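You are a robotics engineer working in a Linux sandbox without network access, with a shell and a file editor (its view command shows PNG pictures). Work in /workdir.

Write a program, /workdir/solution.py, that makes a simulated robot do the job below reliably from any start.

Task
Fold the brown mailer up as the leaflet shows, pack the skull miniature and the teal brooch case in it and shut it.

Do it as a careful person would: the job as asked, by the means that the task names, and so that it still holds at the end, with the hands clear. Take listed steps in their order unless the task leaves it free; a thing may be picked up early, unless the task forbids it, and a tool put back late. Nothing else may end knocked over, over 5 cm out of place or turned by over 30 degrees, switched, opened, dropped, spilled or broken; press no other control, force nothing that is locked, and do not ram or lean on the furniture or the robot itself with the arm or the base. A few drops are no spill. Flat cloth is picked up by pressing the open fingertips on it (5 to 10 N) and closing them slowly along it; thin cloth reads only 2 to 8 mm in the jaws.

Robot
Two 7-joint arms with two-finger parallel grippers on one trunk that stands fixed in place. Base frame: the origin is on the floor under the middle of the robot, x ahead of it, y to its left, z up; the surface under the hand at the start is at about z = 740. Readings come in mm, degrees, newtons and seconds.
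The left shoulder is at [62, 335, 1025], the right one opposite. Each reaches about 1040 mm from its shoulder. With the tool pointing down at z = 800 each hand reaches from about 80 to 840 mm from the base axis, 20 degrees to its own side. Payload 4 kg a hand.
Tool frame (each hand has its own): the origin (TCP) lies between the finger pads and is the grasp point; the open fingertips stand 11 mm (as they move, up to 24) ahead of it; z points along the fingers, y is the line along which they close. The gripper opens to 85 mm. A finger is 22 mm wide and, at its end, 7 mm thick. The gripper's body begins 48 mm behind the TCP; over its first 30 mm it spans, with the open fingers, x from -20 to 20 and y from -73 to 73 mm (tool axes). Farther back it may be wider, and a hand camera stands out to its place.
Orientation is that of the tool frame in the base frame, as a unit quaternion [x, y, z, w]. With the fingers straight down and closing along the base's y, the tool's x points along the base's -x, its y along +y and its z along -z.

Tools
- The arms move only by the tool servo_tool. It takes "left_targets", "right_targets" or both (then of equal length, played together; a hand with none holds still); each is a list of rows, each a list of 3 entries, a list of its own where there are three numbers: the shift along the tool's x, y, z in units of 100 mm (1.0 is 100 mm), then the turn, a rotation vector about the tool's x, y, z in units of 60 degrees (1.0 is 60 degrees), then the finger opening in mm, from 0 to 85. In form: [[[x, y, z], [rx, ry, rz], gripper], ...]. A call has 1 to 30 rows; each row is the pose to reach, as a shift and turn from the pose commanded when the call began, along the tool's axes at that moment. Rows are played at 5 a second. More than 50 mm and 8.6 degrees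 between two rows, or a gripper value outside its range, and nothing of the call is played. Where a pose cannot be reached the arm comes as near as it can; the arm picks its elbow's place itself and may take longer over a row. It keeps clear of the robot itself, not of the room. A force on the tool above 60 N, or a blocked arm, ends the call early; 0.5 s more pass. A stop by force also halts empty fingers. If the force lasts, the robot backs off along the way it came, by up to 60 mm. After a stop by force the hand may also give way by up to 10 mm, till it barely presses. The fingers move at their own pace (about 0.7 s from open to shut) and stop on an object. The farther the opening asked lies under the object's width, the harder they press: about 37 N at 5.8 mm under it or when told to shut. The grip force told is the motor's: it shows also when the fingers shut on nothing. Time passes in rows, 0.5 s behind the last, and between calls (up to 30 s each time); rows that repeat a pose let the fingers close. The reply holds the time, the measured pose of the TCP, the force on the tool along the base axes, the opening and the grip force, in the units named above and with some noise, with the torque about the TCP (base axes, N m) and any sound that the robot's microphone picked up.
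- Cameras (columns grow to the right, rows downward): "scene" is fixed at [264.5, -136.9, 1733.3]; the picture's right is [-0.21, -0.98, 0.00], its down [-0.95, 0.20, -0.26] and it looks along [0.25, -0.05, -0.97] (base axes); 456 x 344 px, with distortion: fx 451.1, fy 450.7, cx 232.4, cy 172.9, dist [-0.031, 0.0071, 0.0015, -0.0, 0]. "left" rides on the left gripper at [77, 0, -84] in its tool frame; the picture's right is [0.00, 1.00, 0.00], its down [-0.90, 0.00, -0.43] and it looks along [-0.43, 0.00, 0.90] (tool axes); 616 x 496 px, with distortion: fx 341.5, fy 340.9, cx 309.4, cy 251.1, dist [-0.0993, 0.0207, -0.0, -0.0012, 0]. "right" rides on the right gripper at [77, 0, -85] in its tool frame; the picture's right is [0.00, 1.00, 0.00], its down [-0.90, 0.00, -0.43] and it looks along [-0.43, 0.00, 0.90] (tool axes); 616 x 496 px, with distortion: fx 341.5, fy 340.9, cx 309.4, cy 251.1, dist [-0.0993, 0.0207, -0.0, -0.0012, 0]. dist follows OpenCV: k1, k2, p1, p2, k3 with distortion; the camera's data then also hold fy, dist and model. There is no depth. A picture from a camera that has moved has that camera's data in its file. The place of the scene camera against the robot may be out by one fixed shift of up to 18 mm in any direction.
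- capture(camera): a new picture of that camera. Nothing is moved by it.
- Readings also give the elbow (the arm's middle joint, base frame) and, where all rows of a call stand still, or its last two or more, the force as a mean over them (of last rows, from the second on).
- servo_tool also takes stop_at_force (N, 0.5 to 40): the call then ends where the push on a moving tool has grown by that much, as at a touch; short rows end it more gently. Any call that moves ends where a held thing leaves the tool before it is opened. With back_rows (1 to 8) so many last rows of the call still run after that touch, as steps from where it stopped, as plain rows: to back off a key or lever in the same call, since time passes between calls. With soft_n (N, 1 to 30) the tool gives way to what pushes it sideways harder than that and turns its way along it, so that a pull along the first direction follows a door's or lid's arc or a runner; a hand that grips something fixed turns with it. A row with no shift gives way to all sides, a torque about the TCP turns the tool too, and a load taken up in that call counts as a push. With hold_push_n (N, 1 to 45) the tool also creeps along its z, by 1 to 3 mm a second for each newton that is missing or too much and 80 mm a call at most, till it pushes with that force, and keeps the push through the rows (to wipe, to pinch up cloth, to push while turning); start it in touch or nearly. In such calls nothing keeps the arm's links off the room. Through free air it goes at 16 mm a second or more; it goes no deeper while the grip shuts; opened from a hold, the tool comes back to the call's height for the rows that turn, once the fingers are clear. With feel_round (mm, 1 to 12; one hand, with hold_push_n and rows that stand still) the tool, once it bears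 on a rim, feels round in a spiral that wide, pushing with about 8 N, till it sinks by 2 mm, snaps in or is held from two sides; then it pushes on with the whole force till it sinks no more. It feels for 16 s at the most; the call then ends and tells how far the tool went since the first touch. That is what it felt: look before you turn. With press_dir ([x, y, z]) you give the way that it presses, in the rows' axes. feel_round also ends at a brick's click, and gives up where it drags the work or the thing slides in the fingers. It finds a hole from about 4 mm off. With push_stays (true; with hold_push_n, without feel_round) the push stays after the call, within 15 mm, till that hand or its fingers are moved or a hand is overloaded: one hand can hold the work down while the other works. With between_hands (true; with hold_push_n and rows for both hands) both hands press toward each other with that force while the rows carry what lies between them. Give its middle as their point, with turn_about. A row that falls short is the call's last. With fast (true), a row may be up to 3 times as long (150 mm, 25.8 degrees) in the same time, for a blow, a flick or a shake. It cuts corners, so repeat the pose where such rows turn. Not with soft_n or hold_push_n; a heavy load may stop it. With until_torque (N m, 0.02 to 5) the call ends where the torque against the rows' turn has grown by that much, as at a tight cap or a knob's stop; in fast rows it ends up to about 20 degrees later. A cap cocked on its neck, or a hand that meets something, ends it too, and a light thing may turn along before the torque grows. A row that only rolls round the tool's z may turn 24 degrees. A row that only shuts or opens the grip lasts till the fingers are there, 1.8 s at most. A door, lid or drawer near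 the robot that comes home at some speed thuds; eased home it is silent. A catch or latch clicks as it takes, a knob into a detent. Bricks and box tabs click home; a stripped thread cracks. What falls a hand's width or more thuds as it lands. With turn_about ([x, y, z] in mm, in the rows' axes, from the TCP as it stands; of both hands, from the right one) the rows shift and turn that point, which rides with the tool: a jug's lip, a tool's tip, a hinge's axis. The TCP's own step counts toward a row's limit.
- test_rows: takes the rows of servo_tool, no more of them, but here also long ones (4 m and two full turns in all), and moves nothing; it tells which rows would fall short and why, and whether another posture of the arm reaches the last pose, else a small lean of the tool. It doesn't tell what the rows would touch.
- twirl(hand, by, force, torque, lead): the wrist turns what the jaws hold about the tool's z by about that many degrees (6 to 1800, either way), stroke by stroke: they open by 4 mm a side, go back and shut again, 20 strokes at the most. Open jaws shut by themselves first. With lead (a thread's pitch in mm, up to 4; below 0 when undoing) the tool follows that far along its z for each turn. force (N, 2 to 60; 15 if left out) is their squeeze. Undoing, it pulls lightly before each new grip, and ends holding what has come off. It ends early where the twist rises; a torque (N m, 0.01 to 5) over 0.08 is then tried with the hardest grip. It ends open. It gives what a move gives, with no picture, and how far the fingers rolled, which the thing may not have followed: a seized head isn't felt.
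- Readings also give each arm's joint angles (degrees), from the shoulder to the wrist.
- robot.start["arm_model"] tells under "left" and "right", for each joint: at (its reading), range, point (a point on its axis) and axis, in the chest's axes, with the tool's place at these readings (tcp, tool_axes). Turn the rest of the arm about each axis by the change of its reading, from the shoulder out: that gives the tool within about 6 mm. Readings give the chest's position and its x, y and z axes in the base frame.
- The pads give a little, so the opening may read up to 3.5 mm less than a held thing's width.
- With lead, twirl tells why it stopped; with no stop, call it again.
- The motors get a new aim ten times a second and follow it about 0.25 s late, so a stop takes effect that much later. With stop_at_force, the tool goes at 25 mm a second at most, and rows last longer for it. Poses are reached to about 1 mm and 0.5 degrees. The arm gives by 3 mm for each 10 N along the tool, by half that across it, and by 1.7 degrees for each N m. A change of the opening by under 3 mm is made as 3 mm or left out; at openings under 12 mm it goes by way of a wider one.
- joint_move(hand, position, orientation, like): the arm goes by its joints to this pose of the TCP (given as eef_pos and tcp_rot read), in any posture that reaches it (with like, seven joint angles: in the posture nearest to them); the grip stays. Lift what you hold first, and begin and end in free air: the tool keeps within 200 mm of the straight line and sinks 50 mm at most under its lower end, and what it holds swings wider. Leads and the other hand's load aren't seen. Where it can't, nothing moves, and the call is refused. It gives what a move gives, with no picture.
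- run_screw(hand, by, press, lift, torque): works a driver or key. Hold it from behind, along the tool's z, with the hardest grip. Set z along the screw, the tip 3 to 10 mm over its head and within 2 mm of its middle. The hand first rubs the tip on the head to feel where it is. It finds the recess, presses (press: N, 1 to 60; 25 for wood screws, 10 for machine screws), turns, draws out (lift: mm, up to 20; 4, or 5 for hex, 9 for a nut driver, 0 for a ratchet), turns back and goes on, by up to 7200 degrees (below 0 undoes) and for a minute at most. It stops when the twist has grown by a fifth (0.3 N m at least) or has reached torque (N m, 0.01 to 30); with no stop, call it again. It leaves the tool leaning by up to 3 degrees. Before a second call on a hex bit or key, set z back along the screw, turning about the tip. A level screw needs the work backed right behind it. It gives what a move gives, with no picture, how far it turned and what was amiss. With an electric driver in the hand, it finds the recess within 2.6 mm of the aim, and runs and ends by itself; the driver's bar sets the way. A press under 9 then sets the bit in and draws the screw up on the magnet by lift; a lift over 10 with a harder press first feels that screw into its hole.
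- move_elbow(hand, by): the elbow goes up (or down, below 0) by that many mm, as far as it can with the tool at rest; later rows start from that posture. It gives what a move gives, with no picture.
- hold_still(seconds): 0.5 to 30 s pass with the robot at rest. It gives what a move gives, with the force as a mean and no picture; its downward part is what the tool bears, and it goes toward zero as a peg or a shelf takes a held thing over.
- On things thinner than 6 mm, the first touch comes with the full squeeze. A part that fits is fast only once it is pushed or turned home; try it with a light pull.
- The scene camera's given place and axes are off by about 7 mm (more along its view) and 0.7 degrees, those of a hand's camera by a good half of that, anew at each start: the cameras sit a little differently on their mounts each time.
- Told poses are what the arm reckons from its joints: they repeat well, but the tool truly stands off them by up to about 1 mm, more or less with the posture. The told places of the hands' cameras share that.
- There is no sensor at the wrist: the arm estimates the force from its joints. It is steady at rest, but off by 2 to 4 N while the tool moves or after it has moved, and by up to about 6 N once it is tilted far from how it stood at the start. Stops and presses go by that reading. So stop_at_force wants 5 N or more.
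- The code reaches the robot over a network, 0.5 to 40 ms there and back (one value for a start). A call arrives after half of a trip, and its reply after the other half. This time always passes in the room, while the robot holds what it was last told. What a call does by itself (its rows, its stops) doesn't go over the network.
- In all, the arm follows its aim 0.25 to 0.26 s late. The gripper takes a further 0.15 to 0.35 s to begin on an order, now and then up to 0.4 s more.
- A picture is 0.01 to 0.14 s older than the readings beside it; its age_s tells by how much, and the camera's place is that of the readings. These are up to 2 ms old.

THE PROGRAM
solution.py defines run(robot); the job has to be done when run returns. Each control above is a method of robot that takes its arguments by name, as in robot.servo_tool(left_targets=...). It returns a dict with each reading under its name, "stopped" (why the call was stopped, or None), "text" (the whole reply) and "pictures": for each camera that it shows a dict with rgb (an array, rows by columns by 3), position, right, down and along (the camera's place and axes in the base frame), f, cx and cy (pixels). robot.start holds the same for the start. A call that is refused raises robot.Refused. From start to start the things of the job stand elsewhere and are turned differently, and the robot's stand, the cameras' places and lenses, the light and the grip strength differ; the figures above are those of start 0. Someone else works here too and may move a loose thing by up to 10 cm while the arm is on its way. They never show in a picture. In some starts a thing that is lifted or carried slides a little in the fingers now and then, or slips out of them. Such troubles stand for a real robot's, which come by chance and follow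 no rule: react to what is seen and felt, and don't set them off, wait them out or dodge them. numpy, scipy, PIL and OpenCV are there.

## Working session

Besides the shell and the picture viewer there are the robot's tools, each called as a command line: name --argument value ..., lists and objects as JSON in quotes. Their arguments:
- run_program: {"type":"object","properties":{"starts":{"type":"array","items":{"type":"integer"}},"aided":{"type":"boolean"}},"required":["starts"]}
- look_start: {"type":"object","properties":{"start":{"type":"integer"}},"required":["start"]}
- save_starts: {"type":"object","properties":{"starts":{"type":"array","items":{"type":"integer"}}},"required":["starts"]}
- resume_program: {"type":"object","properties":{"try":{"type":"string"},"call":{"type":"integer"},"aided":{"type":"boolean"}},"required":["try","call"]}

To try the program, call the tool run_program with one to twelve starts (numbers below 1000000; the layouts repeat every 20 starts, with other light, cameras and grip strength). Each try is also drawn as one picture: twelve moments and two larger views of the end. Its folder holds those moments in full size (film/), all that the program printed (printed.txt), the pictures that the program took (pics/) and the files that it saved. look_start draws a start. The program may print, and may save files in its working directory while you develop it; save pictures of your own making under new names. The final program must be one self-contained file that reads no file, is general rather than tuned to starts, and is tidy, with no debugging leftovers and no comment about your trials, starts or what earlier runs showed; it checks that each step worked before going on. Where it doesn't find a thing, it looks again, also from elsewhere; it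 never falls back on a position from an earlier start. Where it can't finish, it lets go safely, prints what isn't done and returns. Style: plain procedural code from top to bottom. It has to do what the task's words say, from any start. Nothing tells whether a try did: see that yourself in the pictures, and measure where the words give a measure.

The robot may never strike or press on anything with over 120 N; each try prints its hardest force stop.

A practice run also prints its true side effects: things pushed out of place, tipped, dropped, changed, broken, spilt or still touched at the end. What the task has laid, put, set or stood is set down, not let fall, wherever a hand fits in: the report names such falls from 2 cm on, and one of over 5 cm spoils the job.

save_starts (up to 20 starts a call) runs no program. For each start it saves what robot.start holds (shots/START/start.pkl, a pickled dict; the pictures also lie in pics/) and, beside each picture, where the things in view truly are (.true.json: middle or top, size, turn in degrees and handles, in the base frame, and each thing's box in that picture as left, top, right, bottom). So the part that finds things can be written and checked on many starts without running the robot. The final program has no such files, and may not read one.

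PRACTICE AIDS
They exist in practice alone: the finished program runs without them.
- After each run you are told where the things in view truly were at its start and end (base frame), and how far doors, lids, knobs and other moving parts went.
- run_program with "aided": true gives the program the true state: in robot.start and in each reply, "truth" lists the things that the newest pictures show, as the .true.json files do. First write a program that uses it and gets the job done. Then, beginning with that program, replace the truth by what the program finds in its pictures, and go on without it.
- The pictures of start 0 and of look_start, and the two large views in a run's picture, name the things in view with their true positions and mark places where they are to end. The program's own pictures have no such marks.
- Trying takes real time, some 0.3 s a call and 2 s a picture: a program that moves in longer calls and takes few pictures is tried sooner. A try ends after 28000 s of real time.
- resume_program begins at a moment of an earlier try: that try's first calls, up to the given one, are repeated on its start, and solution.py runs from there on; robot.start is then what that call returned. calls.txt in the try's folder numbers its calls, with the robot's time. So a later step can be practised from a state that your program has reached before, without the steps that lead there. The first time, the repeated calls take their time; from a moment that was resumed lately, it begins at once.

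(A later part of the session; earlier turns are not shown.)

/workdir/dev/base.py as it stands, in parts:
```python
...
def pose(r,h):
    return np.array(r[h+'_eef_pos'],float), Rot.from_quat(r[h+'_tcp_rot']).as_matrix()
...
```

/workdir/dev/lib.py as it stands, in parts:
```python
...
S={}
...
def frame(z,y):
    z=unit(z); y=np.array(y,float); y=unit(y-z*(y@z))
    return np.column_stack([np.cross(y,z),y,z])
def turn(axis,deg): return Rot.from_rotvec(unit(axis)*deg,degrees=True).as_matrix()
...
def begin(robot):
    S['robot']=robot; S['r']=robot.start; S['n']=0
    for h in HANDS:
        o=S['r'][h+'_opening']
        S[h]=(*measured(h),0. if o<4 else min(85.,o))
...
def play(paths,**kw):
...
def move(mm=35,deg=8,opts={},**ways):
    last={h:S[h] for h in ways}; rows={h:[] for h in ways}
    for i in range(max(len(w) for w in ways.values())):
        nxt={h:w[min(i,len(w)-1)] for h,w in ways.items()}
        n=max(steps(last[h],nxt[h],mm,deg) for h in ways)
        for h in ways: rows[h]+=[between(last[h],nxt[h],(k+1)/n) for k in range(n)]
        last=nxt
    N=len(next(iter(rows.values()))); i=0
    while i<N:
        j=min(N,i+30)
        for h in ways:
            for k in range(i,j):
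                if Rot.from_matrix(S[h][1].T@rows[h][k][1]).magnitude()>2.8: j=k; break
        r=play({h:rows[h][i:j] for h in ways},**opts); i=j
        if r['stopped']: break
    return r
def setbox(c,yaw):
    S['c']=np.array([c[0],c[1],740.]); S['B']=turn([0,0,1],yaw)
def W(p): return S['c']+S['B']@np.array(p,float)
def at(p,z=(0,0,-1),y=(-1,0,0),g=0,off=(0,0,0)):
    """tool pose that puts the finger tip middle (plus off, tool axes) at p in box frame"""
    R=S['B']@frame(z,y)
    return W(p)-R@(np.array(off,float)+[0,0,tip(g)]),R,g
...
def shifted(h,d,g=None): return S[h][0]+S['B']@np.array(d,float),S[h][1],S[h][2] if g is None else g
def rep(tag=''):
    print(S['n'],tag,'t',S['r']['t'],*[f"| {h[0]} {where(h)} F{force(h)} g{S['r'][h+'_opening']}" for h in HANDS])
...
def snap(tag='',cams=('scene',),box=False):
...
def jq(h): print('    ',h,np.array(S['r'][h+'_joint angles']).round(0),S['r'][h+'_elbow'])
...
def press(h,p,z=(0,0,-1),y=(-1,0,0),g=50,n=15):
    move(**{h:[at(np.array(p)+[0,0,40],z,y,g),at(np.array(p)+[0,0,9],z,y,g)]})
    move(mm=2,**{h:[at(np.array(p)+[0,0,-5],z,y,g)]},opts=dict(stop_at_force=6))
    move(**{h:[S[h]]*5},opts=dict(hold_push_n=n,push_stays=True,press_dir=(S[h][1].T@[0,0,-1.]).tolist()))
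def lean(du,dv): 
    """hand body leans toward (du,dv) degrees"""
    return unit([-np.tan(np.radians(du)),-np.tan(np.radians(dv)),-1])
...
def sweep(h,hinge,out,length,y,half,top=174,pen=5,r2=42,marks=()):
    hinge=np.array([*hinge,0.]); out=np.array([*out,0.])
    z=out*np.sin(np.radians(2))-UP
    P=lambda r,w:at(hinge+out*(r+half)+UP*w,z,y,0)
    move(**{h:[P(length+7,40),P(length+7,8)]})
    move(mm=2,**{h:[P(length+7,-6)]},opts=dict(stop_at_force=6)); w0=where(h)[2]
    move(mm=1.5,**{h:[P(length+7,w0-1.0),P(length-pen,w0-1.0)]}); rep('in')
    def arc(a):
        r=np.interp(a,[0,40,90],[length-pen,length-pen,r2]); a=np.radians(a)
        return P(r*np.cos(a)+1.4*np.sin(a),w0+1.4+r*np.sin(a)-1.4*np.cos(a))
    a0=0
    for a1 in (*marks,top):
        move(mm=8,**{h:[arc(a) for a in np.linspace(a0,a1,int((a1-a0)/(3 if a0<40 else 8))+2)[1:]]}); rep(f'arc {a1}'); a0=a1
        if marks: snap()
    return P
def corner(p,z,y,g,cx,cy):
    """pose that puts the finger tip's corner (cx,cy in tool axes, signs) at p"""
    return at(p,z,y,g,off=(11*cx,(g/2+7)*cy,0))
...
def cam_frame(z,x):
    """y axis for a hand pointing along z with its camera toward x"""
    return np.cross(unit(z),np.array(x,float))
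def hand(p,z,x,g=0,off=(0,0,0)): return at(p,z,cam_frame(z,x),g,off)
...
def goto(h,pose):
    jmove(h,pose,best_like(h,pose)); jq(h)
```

resume_program --try "017_start18" --call 53 --aided true

```text
start 18: the program ran to its end; ended at 92 s after 32 calls; force stops 0; side effects: art mailer is still touched; art mailer front is still touched; picture: runs/018_start18/film.png
truly, at the start (base frame, mm): brown mailer middle [589.0, 18.0, 741.0], turned -86.0 degrees; skull miniature middle [520.0, -220.0, 748.0], turned -165.0 degrees; brown mailer inside top [593.0, 19.0, 743.0], turned -86.0 degrees; teal brooch case middle [613.0, -260.0, 748.0], turned 87.0 degrees; brown mailer right inner wall middle [600.0, -158.0, 741.0], turned to -0.0 degrees (shut 90.0, open 0.0); brown mailer right front ear middle [517.0, -89.0, 741.0], turned to -0.0 degrees (shut 90.0, open 0.0); brown mailer left front ear middle [504.0, 116.0, 741.0], turned to -0.0 degrees (shut 90.0, open 0.0); brown mailer right wall top middle [598.0, -126.0, 741.0], turned to -0.0 degrees (shut 90.0, open 0.0); brown mailer front wall middle [509.0, 13.0, 741.0], turned to 0.0 degrees (shut 90.0, open 0.0); brown mailer right outer wall middle [596.0, -94.0, 741.0], turned to -0.0 degrees (shut 90.0, open 0.0); brown mailer left outer wall middle [583.0, 131.0, 741.0], turned to -0.0 degrees (shut 90.0, open 0.0); brown mailer left wall top middle [581.0, 163.0, 741.0], turned to -0.0 degrees (shut 90.0, open 0.0); brown mailer left inner wall middle [579.0, 194.0, 741.0], turned to -0.0 degrees (shut 90.0, open 0.0); leaflet middle [802.0, -325.0, 873.0], turned -90.0 degrees; brown mailer left back ear middle [662.0, 125.0, 741.0], turned to 0.0 degrees (shut 90.0,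 open 0.0); brown mailer right back ear middle [675.0, -79.0, 741.0], turned to 0.0 degrees (shut 90.0, open 0.0)
truly, at the end (base frame, mm): brown mailer middle [511.0, 75.0, 742.0], turned -90.0 degrees; skull miniature middle [503.0, -225.0, 748.0], turned -142.0 degrees; teal brooch case middle [613.0, -260.0, 748.0], turned 87.0 degrees; brown mailer right outer wall middle [510.0, -38.0, 741.0], turned to 0.1 degrees (shut 90.0, open 0.0); brown mailer front wall middle [453.0, 75.0, 770.0], turned to 77.3 degrees (shut 90.0, open 0.0); brown mailer left lid wing middle [671.0, 167.0, 742.0], turned to 0.0 degrees (shut 90.0, open 0.0); brown mailer right front ear middle [442.0, -24.0, 766.0], turned to -29.4 degrees (shut 90.0, open 0.0); brown mailer right wall top middle [510.0, -70.0, 742.0], turned to -0.0 degrees (shut 90.0, open 0.0); brown mailer right back ear middle [589.0, -28.0, 742.0], turned to 0.1 degrees (shut 90.0, open 0.0); brown mailer left back ear middle [590.0, 177.0, 742.0], turned to 0.0 degrees (shut 90.0, open 0.0); brown mailer back wall middle [591.0, 75.0, 742.0], turned to 0.1 degrees (shut 90.0, open 0.0); brown mailer right inner wall middle [510.0, -102.0, 742.0], turned to 0.1 degrees (shut 90.0, open 0.0); brown mailer lid middle [670.0, 74.0, 742.0], turned to 0.4 degrees (shut 90.0, open 0.0); brown mailer tuck flap middle [745.0, 74.0, 743.0], turned to 1.1 degrees (shut 90.0, open 0.0); brown mailer left front ear middle [442.0, 174.0, 766.0], turned to -32.7 degrees (shut 90.0, open 0.0); brown mailer left outer wall middle [511.0, 187.0, 742.0], turned to 0.0 degrees (shut 90.0, open 0.0)
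truly, parts that move: brown mailer right inner wall turns from 90 (shut) to 0 (open) degrees: -0 at the start, -0 to 0.1 on the way, 0.1 at the end; brown mailer right front ear turns from 90 (shut) to 0 (open) degrees: -0 at the start, -32.9 to -0 on the way, -29.4 at the end; brown mailer left front ear turns from 90 (shut) to 0 (open) degrees: -0 at the start, -34 to -0 on the way, -32.7 at the end; brown mailer right wall top turns from 90 (shut) to 0 (open) degrees: -0 at the start, -0 to -0 on the way, -0 at the end; brown mailer front wall turns from 90 (shut) to 0 (open) degrees: 0 at the start, 0 to 81.1 on the way, 77.3 at the end; brown mailer right outer wall turns from 90 (shut) to 0 (open) degrees: -0 at the start, -0 to 0.1 on the way, 0.1 at the end; brown mailer left outer wall turns from 90 (shut) to 0 (open) degrees: -0 at the start, -0 to 0.1 on the way, 0 at the end; brown mailer left wall top turns from 90 (shut) to 0 (open) degrees: -0 at the start, -0 to -0 on the way, -0 at the end
1 tilt t 69.2 | l [-170.2  165.1  119.8] F[ 1.2 -3.5 -0.3] g0.0 | r [ 45.6 -61.9  50.7] F[ 0.5 -0.  -1.4] g2.7
3 SNAP  ([511.0, 74.0, 766.0], -90.0, 6) FW=54 LFE=-34 RFE=-33
4 under t 71.0 | l [-90.7 164.7  12. ] F[-0.7 -2.1  0.1] g0.0 | r [ 45.6 -62.5  49.9] F[ 0.9 -0.1 -0.9] g2.7
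6 SNAP  ([510.0, 74.0, 765.0], -90.0, 7) FW=53 LFE=-34 LLW=-2 L=2 RFE=-33 TF=1
7 down t 72.6 | l [-91.2 164.6  12.2] F[-0.8 -2.1 -0.4] g0.0 | r [ 45.  -56.2  24. ] F[-0.2  0.7  1.8] g2.7
9 SNAP  ([511.0, 75.0, 742.0], -90.0, 1) FW=74 LFE=-33 RFE=-32 TF=1
12 SNAP  ([511.0, 75.0, 742.0], -90.0, 1) FW=74 LFE=-33 RFE=-31 TF=1
15 pressed t 79.6 | l [-91.1 164.3  12.2] F[-0.7 -2.  -0.8] g0.0 | r [49.9 -3.7  3.7] F[ 5.4 -2.5 19.4] g0.0
17 SNAP  ([510.0, 74.0, 742.0], -90.0, 0) FW=77 LFE=-32 RFE=-30 TF=1
18 arc 30 t 81.3 | l [-92.  154.1  57.4] F[-1.  -1.  -0.1] g0.0 | r [49.8 -3.6  3.7] F[ 4.9 -1.7 17.7] g0.0
20 SNAP  ([510.0, 75.0, 742.0], -90.0, 0) FW=77 LFE=-32 RFE=-30 TF=1
21 arc 60 t 83.1 | l [-91.8 116.6  99.4] F[ 1.  -1.6 -0.7] g0.0 | r [49.8 -3.6  3.7] F[ 4.9 -1.9 17.8] g0.0
23 SNAP  ([511.0, 75.0, 742.0], -90.0, 0) FW=77 LFE=-32 RFE=-30
24 arc 85 t 85.5 | l [-91.5  71.6 113.3] F[ 1.1 -0.9  0.9] g0.0 | r [49.8 -3.5  3.7] F[ 4.8 -1.7 17.8] g0.0
26 SNAP  ([511.0, 75.0, 742.0], -90.0, 0) FW=77 RFE=-30
27 arc 105 t 86.9 | l [-91.5  32.7 109.9] F[ 2.4  0.3 -0.9] g0.0 | r [49.7 -3.5  3.7] F[ 4.6 -1.5 17.8] g0.0
29 SNAP  ([511.0, 75.0, 742.0], -90.0, 0) FW=77 LFE=-32 RFE=-30
30 back t 92.1 | l [-91.5 155.2  58.4] F[ 1.1 -3.  -1.1] g0.0 | r [49.6 -3.4  3.7] F[ 4.3 -1.6 17.7] g0.0
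32 SNAP  ([511.0, 75.0, 742.0], -90.0, 0) FW=77 LFE=-33 RFE=-29 TF=1
```

```bash
cd /workdir; cat >> dev/lib.py <<'E'
def turned(pose,point,axis,deg):
    """pose turned about an axis (box frame)"""
    T=turn(S['B']@np.array(axis,float),deg); c=W(point)
    return c+T@(pose[0]-c),T@pose[1],pose[2]
E
cat > solution.py <<'E'
import sys; sys.path.insert(0,'/workdir/dev')
from lib import *
def run(robot):
    begin(robot); setbox([510,75],-90)
    fw=81
    def pinch(r,g,a=fw,lift=0):
        d=np.array([0,-np.cos(np.radians(a)),np.sin(np.radians(a))])
        return hand(np.array([45,-51.5,1.4+lift])+d*r,-d,U,g)
    move(mm=10,right=[turned(pinch(22,0,75,0),(205,0,0),V,15)]); rep('tilt'); snap(cams=('scene','left'))
    z=lean(-48,0)
    def arc(a,u=-92,r=113,z=z):
        a=np.radians(a)
        return hand(np.array([u,51.5+r*np.cos(a)+11*np.sin(a),1.4+r*np.sin(a)]),z,V)
    move(left=[hand((-160,165,20),z,V),hand((-92,165,12),z,V)]); rep('under'); snap(cams=('scene','left'))
    move(mm=6,right=[pinch(22,0,75,0)]); rep('down'); snap(cams=('scene','left'))
    move(right=[pinch(22,30,75,0)]*4+[pinch(90,30,75,0)]); snap(cams=('scene','left'))
    press('right',(50,-5,0),z=lean(8,-12),y=cam_frame(lean(8,-12),U),g=0,n=18); rep('pressed'); snap(cams=('scene','left'))
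    a0=6
    for a1 in (30,60,85,105):
        move(mm=12,left=[arc(a) for a in np.linspace(a0,a1,int((a1-a0)/6)+2)[1:]]); rep(f'arc {a1}'); a0=a1; snap(cams=('scene','left'))
    move(mm=15,left=[arc(a) for a in np.linspace(105,30,10)]); rep('back'); snap(cams=('scene','left'))
E
```

```text
(no output)
```

resume_program --try "017_start18" --call 53 --aided true

```text
start 18: the program ran to its end; ended at 92 s after 32 calls; force stops 0; side effects: art mailer is still touched; picture: runs/019_start18/film.png
truly, at the start (base frame, mm): brown mailer middle [589.0, 18.0, 741.0], turned -86.0 degrees; skull miniature middle [520.0, -220.0, 748.0], turned -165.0 degrees; brown mailer inside top [593.0, 19.0, 743.0], turned -86.0 degrees; teal brooch case middle [613.0, -260.0, 748.0], turned 87.0 degrees; brown mailer right inner wall middle [600.0, -158.0, 741.0], turned to -0.0 degrees (shut 90.0, open 0.0); brown mailer right front ear middle [517.0, -89.0, 741.0], turned to -0.0 degrees (shut 90.0, open 0.0); brown mailer left front ear middle [504.0, 116.0, 741.0], turned to -0.0 degrees (shut 90.0, open 0.0); brown mailer right wall top middle [598.0, -126.0, 741.0], turned to -0.0 degrees (shut 90.0, open 0.0); brown mailer front wall middle [509.0, 13.0, 741.0], turned to 0.0 degrees (shut 90.0, open 0.0); brown mailer right outer wall middle [596.0, -94.0, 741.0], turned to -0.0 degrees (shut 90.0, open 0.0); brown mailer left outer wall middle [583.0, 131.0, 741.0], turned to -0.0 degrees (shut 90.0, open 0.0); brown mailer left wall top middle [581.0, 163.0, 741.0], turned to -0.0 degrees (shut 90.0, open 0.0); brown mailer left inner wall middle [579.0, 194.0, 741.0], turned to -0.0 degrees (shut 90.0, open 0.0); leaflet middle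 [802.0, -325.0, 873.0], turned -90.0 degrees; brown mailer left back ear middle [662.0, 125.0, 741.0], turned to 0.0 degrees (shut 90.0, open 0.0); brown mailer right back ear middle [675.0, -79.0, 741.0], turned to 0.0 degrees (shut 90.0, open 0.0)
truly, at the end (base frame, mm): brown mailer middle [506.0, 53.0, 741.0], turned -96.0 degrees; skull miniature middle [503.0, -225.0, 748.0], turned -142.0 degrees; teal brooch case middle [613.0, -260.0, 748.0], turned 87.0 degrees; brown mailer front wall middle [450.0, 58.0, 770.0], turned to 81.1 degrees (shut 90.0, open 0.0); brown mailer right outer wall middle [495.0, -59.0, 742.0], turned to 0.7 degrees (shut 90.0, open 0.0); brown mailer left lid wing middle [674.0, 129.0, 742.0], turned to 1.1 degrees (shut 90.0, open 0.0); brown mailer back wall middle [586.0, 45.0, 741.0], turned to 0.0 degrees (shut 90.0, open 0.0); brown mailer right front ear middle [430.0, -40.0, 767.0], turned to -30.3 degrees (shut 90.0, open 0.0); brown mailer left back ear middle [595.0, 147.0, 742.0], turned to 0.0 degrees (shut 90.0, open 0.0); brown mailer right back ear middle [575.0, -57.0, 742.0], turned to 0.1 degrees (shut 90.0, open 0.0); brown mailer right wall top middle [492.0, -92.0, 742.0], turned to 1.2 degrees (shut 90.0, open 0.0); brown mailer left front ear middle [448.0, 158.0, 767.0], turned to -33.4 degrees (shut 90.0, open 0.0); brown mailer left outer wall middle [517.0, 165.0, 742.0], turned to 0.0 degrees (shut 90.0, open 0.0); brown mailer right inner wall middle [489.0, -123.0, 744.0], turned to 1.1 degrees (shut 90.0, open 0.0); brown mailer left wall top middle [520.0, 197.0, 742.0], turned to -0.0 degrees (shut 90.0, open 0.0); brown mailer left inner wall middle [524.0, 228.0, 742.0], turned to 0.0 degrees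 (shut 90.0, open 0.0)
truly, parts that move: brown mailer right inner wall turns from 90 (shut) to 0 (open) degrees: -0 at the start, -0 to 1.2 on the way, 1.1 at the end; brown mailer right front ear turns from 90 (shut) to 0 (open) degrees: -0 at the start, -32.8 to -0 on the way, -30.3 at the end; brown mailer left front ear turns from 90 (shut) to 0 (open) degrees: -0 at the start, -34 to -0 on the way, -33.4 at the end; brown mailer right wall top turns from 90 (shut) to 0 (open) degrees: -0 at the start, -0 to 1.5 on the way, 1.2 at the end; brown mailer front wall turns from 90 (shut) to 0 (open) degrees: 0 at the start, 0 to 86 on the way, 81.1 at the end; brown mailer right outer wall turns from 90 (shut) to 0 (open) degrees: -0 at the start, -0 to 3.3 on the way, 0.7 at the end; brown mailer left outer wall turns from 90 (shut) to 0 (open) degrees: -0 at the start, -0 to -0 on the way, 0 at the end; brown mailer left wall top turns from 90 (shut) to 0 (open) degrees: -0 at the start, -0 to -0 on the way, -0 at the end
1 tilt t 69.2 | l [-170.3  165.3  120. ] F[ 1.6 -3.9  0.6] g0.0 | r [ 56.2 -57.5  63.4] F[-1.2  0.1 -0.7] g2.7
3 SNAP  ([509.0, 69.0, 789.0], -90.0, 16) BW=1 FW=69 LFE=-34 RFE=-33 RIW=1 ROW=3 RWT=2
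4 under t 70.9 | l [-92.6 165.1  12.1] F[-3.6 -0.3 -0.1] g0.0 | r [ 59.2 -58.5  61.5] F[ 1.9 -1.6 -0.5] g3.2
6 SNAP  ([509.0, 64.0, 788.0], -91.0, 15) FW=70 LFE=-34 L=1 RFE=-33 RIW=1 ROW=3 RWT=2
7 down t 73.1 | l [-92.3 164.4  12.1] F[-2.2 -2.3 -0.6] g0.0 | r [ 46.  -57.   23.9] F[ 3.9 -1.   2.7] g3.2
9 SNAP  ([511.0, 72.0, 753.0], -92.0, 11) FW=86 LFE=-34 LLW=5 L=1 RFE=-31 RIW=1 ROW=1 RWT=1
12 SNAP  ([506.0, 52.0, 742.0], -96.0, 0) FW=81 LFE=-33 LLW=1 RFE=-30 ROW=1 RWT=1
15 pressed t 80.6 | l [-91.2 164.   12.2] F[ 0.5 -3.8  0.2] g0.0 | r [50.  -4.8  3.5] F[ 4.4 -4.2 18.2] g0.0
17 SNAP  ([506.0, 52.0, 741.0], -96.0, 0) FW=81 LFE=-33 LLW=1 RFE=-30 RIW=1 ROW=1 RWT=1
18 arc 30 t 82.3 | l [-91.8 154.1  58.3] F[ 0.5 -1.2 -1. ] g0.0 | r [50.  -4.7  3.5] F[ 4.2 -4.1 18.2] g0.0
20 SNAP  ([506.0, 52.0, 741.0], -96.0, 0) FW=81 LFE=-33 LLW=1 RFE=-30 RIW=1 ROW=1 RWT=1
21 arc 60 t 84.2 | l [-92.1 116.3 100.3] F[-1.7 -1.4 -1.2] g0.0 | r [49.9 -4.5  3.6] F[ 4.1 -3.9 18. ] g0.0
23 SNAP  ([506.0, 52.0, 741.0], -96.0, 0) FW=81 LFE=-33 LLW=1 RFE=-30 RIW=1 ROW=1 RWT=1
24 arc 85 t 85.8 | l [-92.5  71.6 114.9] F[ 0.6  0.3 -1.4] g0.0 | r [49.8 -4.5  3.6] F[ 4.1 -3.8 17.7] g0.0
26 SNAP  ([506.0, 52.0, 741.0], -96.0, 0) FW=81 LFE=-33 RFE=-30 RIW=1 ROW=1 RWT=1
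27 arc 105 t 87.3 | l [-92.4  31.6 111.4] F[ 0.3 -0.1 -1. ] g0.0 | r [49.8 -4.4  3.6] F[ 3.9 -3.6 17.8] g0.0
29 SNAP  ([506.0, 52.0, 741.0], -96.0, 0) FW=81 LFE=-33 RFE=-30 RIW=1 ROW=1 RWT=1
30 back t 91.7 | l [-91.  153.6  57.9] F[-0.2 -2.3  0. ] g0.0 | r [49.7 -4.3  3.6] F[ 3.9 -3.6 18.1] g0.0
32 SNAP  ([506.0, 53.0, 741.0], -96.0, 0) FW=81 LFE=-33 LLW=1 RFE=-30 RIW=1 ROW=1 RWT=1
```

```bash
cd /workdir; cat > solution.py <<'E'
import sys; sys.path.insert(0,'/workdir/dev')
from lib import *
def run(robot):
    begin(robot); setbox([468,48],-90); Y=(-1,0,0)
    move(right=[at((200,-60,120),g=0)])
    z=lean(-6,20)
    goto('left',hand((-40,85,100),z,V))
    press('left',(-40,82,4),z=z,y=cam_frame(z,V),g=40,n=20); rep('pressed'); jq('left')
    def arc(a,r,hv,u=50):
        z=lean(np.interp(a,[0,70],[10,15]),np.interp(a,[20,80],[-48,-5])); a=np.radians(a)
        return corner(np.array([u,hv,1.4])+r*np.array([0,-np.cos(a),np.sin(a)])+1.4*np.array([0,-np.sin(a),-np.cos(a)]),z,Y,0,-1,0)
    move(right=[arc(30,110,-51.5),arc(-15,80,-51.5),arc(-22,48,-51.5)]); jq('right'); rep('under'); snap()
    a0=-6
    for a1 in (10,40,75,105):
        move(mm=14,right=[arc(a,146,51.5) for a in np.linspace(a0,a1,int((a1-a0)/5)+2)[1:]]); rep(f'arc {a1}'); a0=a1; snap(cams=('scene','right'))
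    move(mm=25,right=[arc(a,146,51.5) for a in np.linspace(105,35,9)]+[arc(35,200,51.5),at((200,-100,150),g=0)]); rep('back'); snap(cams=('scene','right'))
    move(left=[shifted('left',(0,10,40))]); snap(cams=('scene','right'))
    Z=(0,0,-1)
    move(left=[hand((-30,50,110),Z,V,50)]+[hand((-30,51.5-40*np.cos(a)+8,10+40*np.sin(a)),Z,V,50) for a in np.radians([75,60,45,30,15])]); snap(cams=('scene','right'))
    press('left',(-30,22,0),z=Z,y=cam_frame(Z,V),g=50,n=20); rep('pressed'); snap(cams=('scene','right'))
E
```

```text
(no output)
```

resume_program --try "014_start18" --call 8 --aided true

```text
start 18: the program ran to its end; ended at 56 s after 33 calls; force stops 0; side effects: art mailer is still touched; picture: runs/020_start18/film.png
truly, at the start (base frame, mm): brown mailer middle [589.0, 18.0, 741.0], turned -86.0 degrees; skull miniature middle [520.0, -220.0, 748.0], turned -165.0 degrees; brown mailer inside top [593.0, 19.0, 743.0], turned -86.0 degrees; teal brooch case middle [613.0, -260.0, 748.0], turned 87.0 degrees; brown mailer right inner wall middle [600.0, -158.0, 741.0], turned to -0.0 degrees (shut 90.0, open 0.0); brown mailer right front ear middle [517.0, -89.0, 741.0], turned to -0.0 degrees (shut 90.0, open 0.0); brown mailer left front ear middle [504.0, 116.0, 741.0], turned to -0.0 degrees (shut 90.0, open 0.0); brown mailer right wall top middle [598.0, -126.0, 741.0], turned to -0.0 degrees (shut 90.0, open 0.0); brown mailer front wall middle [509.0, 13.0, 741.0], turned to 0.0 degrees (shut 90.0, open 0.0); brown mailer right outer wall middle [596.0, -94.0, 741.0], turned to -0.0 degrees (shut 90.0, open 0.0); brown mailer left outer wall middle [583.0, 131.0, 741.0], turned to -0.0 degrees (shut 90.0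, open 0.0); brown mailer left wall top middle [581.0, 163.0, 741.0], turned to -0.0 degrees (shut 90.0, open 0.0); brown mailer left inner wall middle [579.0, 194.0, 741.0], turned to -0.0 degrees (shut 90.0, open 0.0); leaflet middle [802.0, -325.0, 873.0], turned -90.0 degrees; brown mailer left back ear middle [662.0, 125.0, 741.0], turned to 0.0 degrees (shut 90.0, open 0.0); brown mailer right back ear middle [675.0, -79.0, 741.0], turned to 0.0 degrees (shut 90.0, open 0.0)
truly, at the end (base frame, mm): brown mailer middle [474.0, 38.0, 741.0], turned -87.0 degrees; skull miniature middle [503.0, -225.0, 748.0], turned -142.0 degrees; brown mailer inside top [478.0, 38.0, 743.0], turned -87.0 degrees; teal brooch case middle [613.0, -260.0, 748.0], turned 87.0 degrees; brown mailer back wall middle [548.0, 41.0, 760.0], turned to 40.6 degrees (shut 90.0, open 0.0); brown mailer left outer wall middle [469.0, 150.0, 742.0], turned to 0.4 degrees (shut 90.0, open 0.0); brown mailer left back ear middle [542.0, 143.0, 760.0], turned to 0.6 degrees (shut 90.0, open 0.0); brown mailer front wall middle [394.0, 34.0, 742.0], turned to 1.1 degrees (shut 90.0, open 0.0); brown mailer left wall top middle [468.0, 182.0, 742.0], turned to -0.0 degrees (shut 90.0, open 0.0); brown mailer left front ear middle [390.0, 136.0, 742.0], turned to 0.0 degrees (shut 90.0, open 0.0); brown mailer lid middle [607.0, 44.0, 812.0], turned to 0.3 degrees (shut 90.0, open 0.0); brown mailer left lid wing middle [603.0, 137.0, 812.0], turned to 0.6 degrees (shut 90.0, open 0.0); brown mailer left inner wall middle [466.0, 214.0, 742.0], turned to 0.0 degrees (shut 90.0, open 0.0); brown mailer right back ear middle [551.0, -61.0, 759.0], turned to 0.1 degrees (shut 90.0, open 0.0);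 brown mailer right outer wall middle [479.0, -75.0, 742.0], turned to 0.2 degrees (shut 90.0, open 0.0); brown mailer right front ear middle [400.0, -68.0, 742.0], turned to 0.0 degrees (shut 90.0, open 0.0)
truly, parts that move: brown mailer right inner wall turns from 90 (shut) to 0 (open) degrees: -0 at the start, -0 to 0.1 on the way, 0.1 at the end; brown mailer right front ear turns from 90 (shut) to 0 (open) degrees: -0 at the start, -0 to -0 on the way, 0 at the end; brown mailer left front ear turns from 90 (shut) to 0 (open) degrees: -0 at the start, -0 to -0 on the way, 0 at the end; brown mailer right wall top turns from 90 (shut) to 0 (open) degrees: -0 at the start, -0 to -0 on the way, 0 at the end; brown mailer front wall turns from 90 (shut) to 0 (open) degrees: 0 at the start, 0 to 11.4 on the way, 1.1 at the end; brown mailer right outer wall turns from 90 (shut) to 0 (open) degrees: -0 at the start, -0 to 0.2 on the way, 0.2 at the end; brown mailer left outer wall turns from 90 (shut) to 0 (open) degrees: -0 at the start, -0 to 1.3 on the way, 0.4 at the end; brown mailer left wall top turns from 90 (shut) to 0 (open) degrees: -0 at the start, -0 to -0 on the way, -0 at the end
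     left [ 19.  56.  -0.  55. -12.  87. -15.] [391.0, 223.0, 1261.9]
5 pressed t 29.5 | l [-43.2  84.4   4.3] F[-6.1 -6.6 17.2] g42.4 | r [199.5 -60.  119. ] F[-0.1  0.8  0.6] g0.0
     left [ 19.  62.  -0.  60. -12.  76. -14.] [414.0, 215.0, 1220.9]
     right [ 66.  61. -16. 132. 117.  67. -12.] [216.2, 3.2, 1229.3]
6 under t 33.4 | l [-43.3  84.5   4.1] F[-6.7 -7.7 20.4] g42.4 | r [  50.3 -101.7  -27.6] F[ 0.8 -0.4 -0.1] g0.0
7 SNAP  ([472.0, 43.0, 742.0], -90.0, 0) 
8 arc 10 t 34.8 | l [-43.1  84.7   4.1] F[-6.5 -7.3 20.3] g42.4 | r [ 49.7 -99.6  16.1] F[ 0.3 -0.3 -3. ] g0.0
10 SNAP  ([473.0, 43.0, 751.0], -90.0, 11) BW=10 FW=3 LOW=1
11 arc 40 t 36.9 | l [-42.8  84.9   4.3] F[-6.7 -5.9 19.8] g42.4 | r [ 49.7 -70.3  86.4] F[ 0.3 -0.6 -1.8] g0.0
13 SNAP  ([483.0, 42.0, 773.0], -89.0, 38) BW=37 FW=5 LLW=1 LOW=1 L=1
14 arc 75 t 39.5 | l [-42.5  85.    4.1] F[-6.3 -5.5 19.5] g42.4 | r [ 49.7   1.8 139.9] F[ 0.5 -1.6  0.7] g0.0
16 SNAP  ([508.0, 42.0, 791.0], -89.0, 72) BW=72 FW=5 LLW=1 LOW=1 L=1
17 arc 105 t 41.5 | l [-41.8  86.4   4.1] F[-4.1  1.3 16.9] g42.4 | r [ 49.8  73.  143.4] F[ 2.9 -8.2  5.4] g0.0
19 SNAP  ([532.0, 41.0, 793.0], -87.0, 96) BW=96 FW=11 LLW=1 LOW=1 L=1
20 back t 47.8 | l [-41.6  86.5   4. ] F[-6.3 -3.1 21.7] g42.1 | r [199.3 -99.9 149.3] F[ 0.2  0.4 -0.2] g0.0
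22 SNAP  ([490.0, 39.0, 778.0], -87.0, 44) BW=44 FW=1 LBE=1 LLW=1 LOW=1 L=1
   ! 23 ['stopped in row 2 (left hand): the held thing left the tool; the commanded pose is now the measured one']
25 SNAP  ([490.0, 39.0, 778.0], -87.0, 44) BW=43 FW=1 LBE=1 LLW=1 LOW=1 L=1
28 SNAP  ([474.0, 38.0, 744.0], -87.0, 3) BW=41 FW=1 LBE=1 LLW=1 LOW=1
31 pressed t 56.3 | l [-28.6  24.    2. ] F[-3.2 -3.  18.5] g50.5 | r [199.7 -99.8 148.4] F[-1.2 -0.4  0. ] g0.0
33 SNAP  ([474.0, 38.0, 741.0], -87.0, 0) BW=41 FW=1 LBE=1 LLW=1
```

```bash
cd /workdir; python3 - <<'E'
s=open('dev/lib.py').read()
s=s.replace("""        r=play({h:rows[h][i:j] for h in ways},**opts); i=j
        if r['stopped']: break""","""        r=play({h:rows[h][i:j] for h in ways},**opts)
        if r['stopped'] and 'held thing' in str(r['stopped']): return move(mm,deg,opts,**ways)
        i=j
        if r['stopped']: break""")
s+='''
def lead(p,z,x,toward,g=0):
    """pose that puts the middle of the tip edge that faces `toward` at p"""
    R=frame(z,cam_frame(z,x)); t=R.T@np.array(toward,float)
    off=(11*np.sign(t[0]),0,0) if abs(t[0])>abs(t[1]) else (0,(g/2+7)*np.sign(t[1]),0)
    return hand(p,z,x,g,off)
def pin(h,p,z,x,g=0,n=14): press(h,p,z,cam_frame(z,x),g,n)
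def on_wall(side,a,u,r):
    """point on the outer face of the front (-1) or back (+1) wall"""
    a=np.radians(a)
    return np.array([u,side*(51.5+r*np.cos(a)+1.4*np.sin(a)),1.4+r*np.sin(a)-1.4*np.cos(a)])
def span(a0,a1,step): return np.linspace(a0,a1,int(abs(a1-a0)/step)+2)[1:]
'''
open('dev/lib.py','w').write(s)
E
cat > solution.py <<'E'
import sys; sys.path.insert(0,'/workdir/dev')
from lib import *
def run(robot):
    begin(robot); setbox([474,38],-87); I=np.interp; Z=(0,0,-1)
    goto('right',hand((175,0,100),Z,U,60))
    pin('right',(175,0,0),Z,U,60,16); rep('held')
    move(left=[shifted('left',(0,-10,60),0),hand((-120,30,130),lean(-20,0),V),hand((-190,160,70),lean(-48,0),V)]); jq('left'); snap(box=True)
    def arc(a):
        return lead(on_wall(1,a,I(a,[105,130],[-95,-10]),I(a,[105,130],[113,47])),lean(I(a,[95,130],[-48,-8]),0),V,-V)
    move(left=[arc(20)]); rep('under'); snap()
    a0=20
    for a1 in (70,105,130,150,163):
        move(mm=14,left=[arc(a) for a in span(a0,a1,5)]); rep(f'arc {a1}'); a0=a1; snap(cams=('scene','right'))
    jq('left')
    move(mm=20,left=[arc(a) for a in span(163,70,8)]+[hand((-190,130,130),lean(-48,0),V)]); rep('back'); snap(cams=('scene','right'))
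    move(left=[hand((-190,0,130),lean(-15,0),-U),hand((-50,22,100),lean(-15,-3),-U)]); jq('left')
    pin('left',(-50,22,0),lean(-15,-3),-U,0,16); rep('held'); 
    move(right=[shifted('right',(0,0,100),0)]); snap(cams=('scene','right'),box=True)
    def arc(a,r): return lead(on_wall(-1,a,45,r),lean(I(a,[0,70],[10,15]),I(a,[20,80],[-48,-5])),-V,V)
    goto('right',arc(35,130))
    move(right=[arc(-15,80),arc(-22,48)]); a0=-22
    for a1 in (90,150,163):
        move(mm=10,right=[arc(a,I(a,[0,80],[48,45])) for a in span(a0,a1,7)]); rep(f'arc {a1}'); a0=a1; snap(cams=('scene','right'))
    move(right=[arc(a,48) for a in (150,120,90,70)]+[arc(70,110),at((150,-100,150),g=0)]); snap(cams=('scene','right'))
    move(left=[shifted('left',(0,-5,60)),shifted('left',(-100,-40,160))]); snap(cams=('scene','right','left'))
E
```

```text
(no output)
```

resume_program --try "020_start18" --call 41 --aided true

```text
start 18: the program ran to its end; ended at 127 s after 52 calls; force stops 0; side effects: none; picture: runs/021_start18/film.png
truly, at the start (base frame, mm): brown mailer middle [589.0, 18.0, 741.0], turned -86.0 degrees; skull miniature middle [520.0, -220.0, 748.0], turned -165.0 degrees; brown mailer inside top [593.0, 19.0, 743.0], turned -86.0 degrees; teal brooch case middle [613.0, -260.0, 748.0], turned 87.0 degrees; brown mailer right inner wall middle [600.0, -158.0, 741.0], turned to -0.0 degrees (shut 90.0, open 0.0); brown mailer right front ear middle [517.0, -89.0, 741.0], turned to -0.0 degrees (shut 90.0, open 0.0); brown mailer left front ear middle [504.0, 116.0, 741.0], turned to -0.0 degrees (shut 90.0, open 0.0); brown mailer right wall top middle [598.0, -126.0, 741.0], turned to -0.0 degrees (shut 90.0, open 0.0); brown mailer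 front wall middle [509.0, 13.0, 741.0], turned to 0.0 degrees (shut 90.0, open 0.0); brown mailer right outer wall middle [596.0, -94.0, 741.0], turned to -0.0 degrees (shut 90.0, open 0.0); brown mailer left outer wall middle [583.0, 131.0, 741.0], turned to -0.0 degrees (shut 90.0, open 0.0); brown mailer left wall top middle [581.0, 163.0, 741.0], turned to -0.0 degrees (shut 90.0, open 0.0); brown mailer left inner wall middle [579.0, 194.0, 741.0], turned to -0.0 degrees (shut 90.0, open 0.0); leaflet middle [802.0, -325.0, 873.0], turned -90.0 degrees; brown mailer left back ear middle [662.0, 125.0, 741.0], turned to 0.0 degrees (shut 90.0, open 0.0); brown mailer right back ear middle [675.0, -79.0, 741.0], turned to 0.0 degrees (shut 90.0, open 0.0)
truly, at the end (base frame, mm): brown mailer middle [487.0, 34.0, 741.0], turned -78.0 degrees; skull miniature middle [503.0, -225.0, 748.0], turned -142.0 degrees; brown mailer inside top [491.0, 34.0, 743.0], turned -78.0 degrees; teal brooch case middle [613.0, -260.0, 748.0], turned 87.0 degrees; brown mailer left lid wing middle [554.0, 142.0, 844.0], turned to 0.9 degrees (shut 90.0, open 0.0); brown mailer right front ear middle [447.0, -79.0, 767.0], turned to -0.7 degrees (shut 90.0, open 0.0); brown mailer left front ear middle [406.0, 121.0, 767.0], turned to -0.7 degrees (shut 90.0, open 0.0); brown mailer left back ear middle [527.0, 146.0, 767.0], turned to -2.7 degrees (shut 90.0, open 0.0); brown mailer left inner wall middle [451.0, 206.0, 742.0], turned to 0.0 degrees (shut 90.0, open 0.0); brown mailer left wall top middle [458.0, 175.0, 742.0], turned to -0.0 degrees (shut 90.0, open 0.0); brown mailer left outer wall middle [464.0, 144.0, 742.0], turned to 0.2 degrees (shut 90.0, open 0.0);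 brown mailer tuck flap middle [597.0, 56.0, 914.0], turned to -0.0 degrees (shut 90.0, open 0.0); brown mailer lid middle [573.0, 51.0, 843.0], turned to 0.5 degrees (shut 90.0, open 0.0); brown mailer front wall middle [427.0, 21.0, 768.0], turned to 69.2 degrees (shut 90.0, open 0.0); brown mailer right outer wall middle [510.0, -77.0, 742.0], turned to 0.1 degrees (shut 90.0, open 0.0); brown mailer right wall top middle [516.0, -108.0, 742.0], turned to -0.4 degrees (shut 90.0, open 0.0)
truly, parts that move: brown mailer right inner wall turns from 90 (shut) to 0 (open) degrees: -0 at the start, -0 to 0.5 on the way, 0.4 at the end; brown mailer right front ear turns from 90 (shut) to 0 (open) degrees: -0 at the start, -5.6 to 1 on the way, -0.7 at the end; brown mailer left front ear turns from 90 (shut) to 0 (open) degrees: -0 at the start, -5.6 to -0 on the way, -0.7 at the end; brown mailer right wall top turns from 90 (shut) to 0 (open) degrees: -0 at the start, -0.4 to -0 on the way, -0.4 at the end; brown mailer front wall turns from 90 (shut) to 0 (open) degrees: 0 at the start, 0 to 138.1 on the way, 69.2 at the end; brown mailer right outer wall turns from 90 (shut) to 0 (open) degrees: -0 at the start, -0.1 to 0.6 on the way, 0.1 at the end; brown mailer left outer wall turns from 90 (shut) to 0 (open) degrees: -0 at the start, -0 to 1.3 on the way, 0.2 at the end; brown mailer left wall top turns from 90 (shut) to 0 (open) degrees: -0 at the start, -0 to -0 on the way, -0 at the end
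3, 493.9, 1245.0]
7 SNAP  ([474.0, 37.0, 742.0], -87.0, 0) BW=41 LBE=1 LLW=1
8 under t 80.1 | l [-93.8 169.7  38.9] F[-2.  -1.4  0.9] g0.0 | r [173.6   0.4   2.4] F[ 1.6 -3.8 16.6] g61.3
9 SNAP  ([474.0, 37.0, 742.0], -87.0, 0) BW=41 LBE=1 LLW=1
10 arc 70 t 82.9 | l [-94.5 103.1 107. ] F[ 0.8  0.5 -0.2] g0.0 | r [173.6   0.5   2.4] F[ 1.7 -3.6 16.8] g61.3
12 SNAP  ([474.0, 37.0, 743.0], -87.0, 1) BW=71 LBE=1 LLW=4 L=2
13 arc 105 t 85.1 | l [-94.7  35.6 110.9] F[ 1.1  0.7 -0.6] g0.0 | r [173.4   0.7   2.4] F[ 1.3 -3.4 17. ] g61.3
15 SNAP  ([474.0, 37.0, 742.0], -87.0, 1) LBE=1 LLW=6 L=4 RFE=1 ROW=1
16 arc 130 t 88.1 | l [-9.1 34.6 40.5] F[-3.   0.5  5.8] g0.0 | r [173.4   0.8   2.4] F[ 1.4 -3.2 16.5] g61.3
18 SNAP  ([474.0, 37.0, 741.0], -87.0, 0) BW=127 LLW=2 L=1 RFE=1
19 arc 150 t 89.7 | l [-8.7 27.6 32.7] F[-0.9  5.1 12.7] g0.0 | r [173.4   0.8   2.4] F[ 1.5 -3.  16.4] g61.3
21 SNAP  ([474.0, 37.0, 741.0], -87.0, 0) BW=139 FW=1 LBE=-4 LLW=2 L=1 RBE=-4 RFE=1
22 arc 163 t 91.0 | l [-8.5 25.3 29.9] F[-4.7  4.5 21.9] g0.0 | r [173.4   0.8   2.3] F[ 1.6 -2.8 16.2] g60.8
24 SNAP  ([474.0, 37.0, 741.0], -87.0, 0) BW=144 FW=1 LBE=-13 LLW=1 L=1 RBE=-13 RFE=1
     left [ 31.  42.   4.  96. -16.  38. -19.] [305.1, 187.0, 1335.2]
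25 back t 96.0 | l [-189.7  129.9  130. ] F[ 1.1 -2.3  1.7] g0.0 | r [173.3   0.9   2.4] F[ 1.7 -2.8 16.5] g61.3
27 SNAP  ([473.0, 38.0, 742.0], -87.0, 0) BW=75 FW=1 LBE=-3 LLW=1 RBE=-3 RFE=1
     left [ 28.  31.  10. 104. -28.  40. -91.] [256.8, 233.0, 1384.0]
31 held t 105.7 | l [-49.8  22.6   5. ] F[-3.5 -5.7 15.9] g0.0 | r [173.3   0.9   2.3] F[ 1.3 -2.5 15.9] g60.8
34 SNAP  ([474.0, 38.0, 741.0], -87.0, 0) BW=71 FW=1 LBE=-3 LLW=1
     right [ 75.  32.  -4. 142. 113.  37. -10.] [122.9, -117.9, 1383.0]
37 arc 90 t 119.1 | l [-46.3  27.8   5. ] F[ 1.   2.4 16.2] g0.0 | r [ 45.8 -64.6  46.6] F[ 0.7 -3.7  0.6] g0.0
39 SNAP  ([488.0, 33.0, 741.0], -79.0, 0) BW=70 FW=70 LBE=-3 LLW=1 LOW=1 RFE=1
40 arc 150 t 121.5 | l [-46.4  27.8   5. ] F[ 0.9  2.6 16.5] g0.0 | r [ 43.6 -24.4  28.5] F[-1.5 -2.1  3.5] g0.0
42 SNAP  ([488.0, 33.0, 741.0], -79.0, 0) BW=70 FW=126 LBE=-3 LLW=1 LOW=1 RFE=1
43 arc 163 t 122.5 | l [-46.4  27.8   5. ] F[ 1.   2.7 16. ] g0.0 | r [ 43.6 -19.9  22.8] F[ 0.7 -4.3 11.1] g0.0
45 SNAP  ([488.0, 33.0, 741.0], -79.0, 0) BW=70 FW=138 LBE=-3 LFE=-6 LLW=1 RBE=-3 RFE=-6
48 SNAP  ([488.0, 33.0, 741.0], -78.0, 0) BW=70 FW=69 LBE=-3 LFE=-1 LLW=1 RBE=-3 RFE=-1
52 SNAP  ([487.0, 34.0, 741.0], -78.0, 0) FW=69 LBE=-3 LFE=-1 LLW=1 RFE=-1
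```

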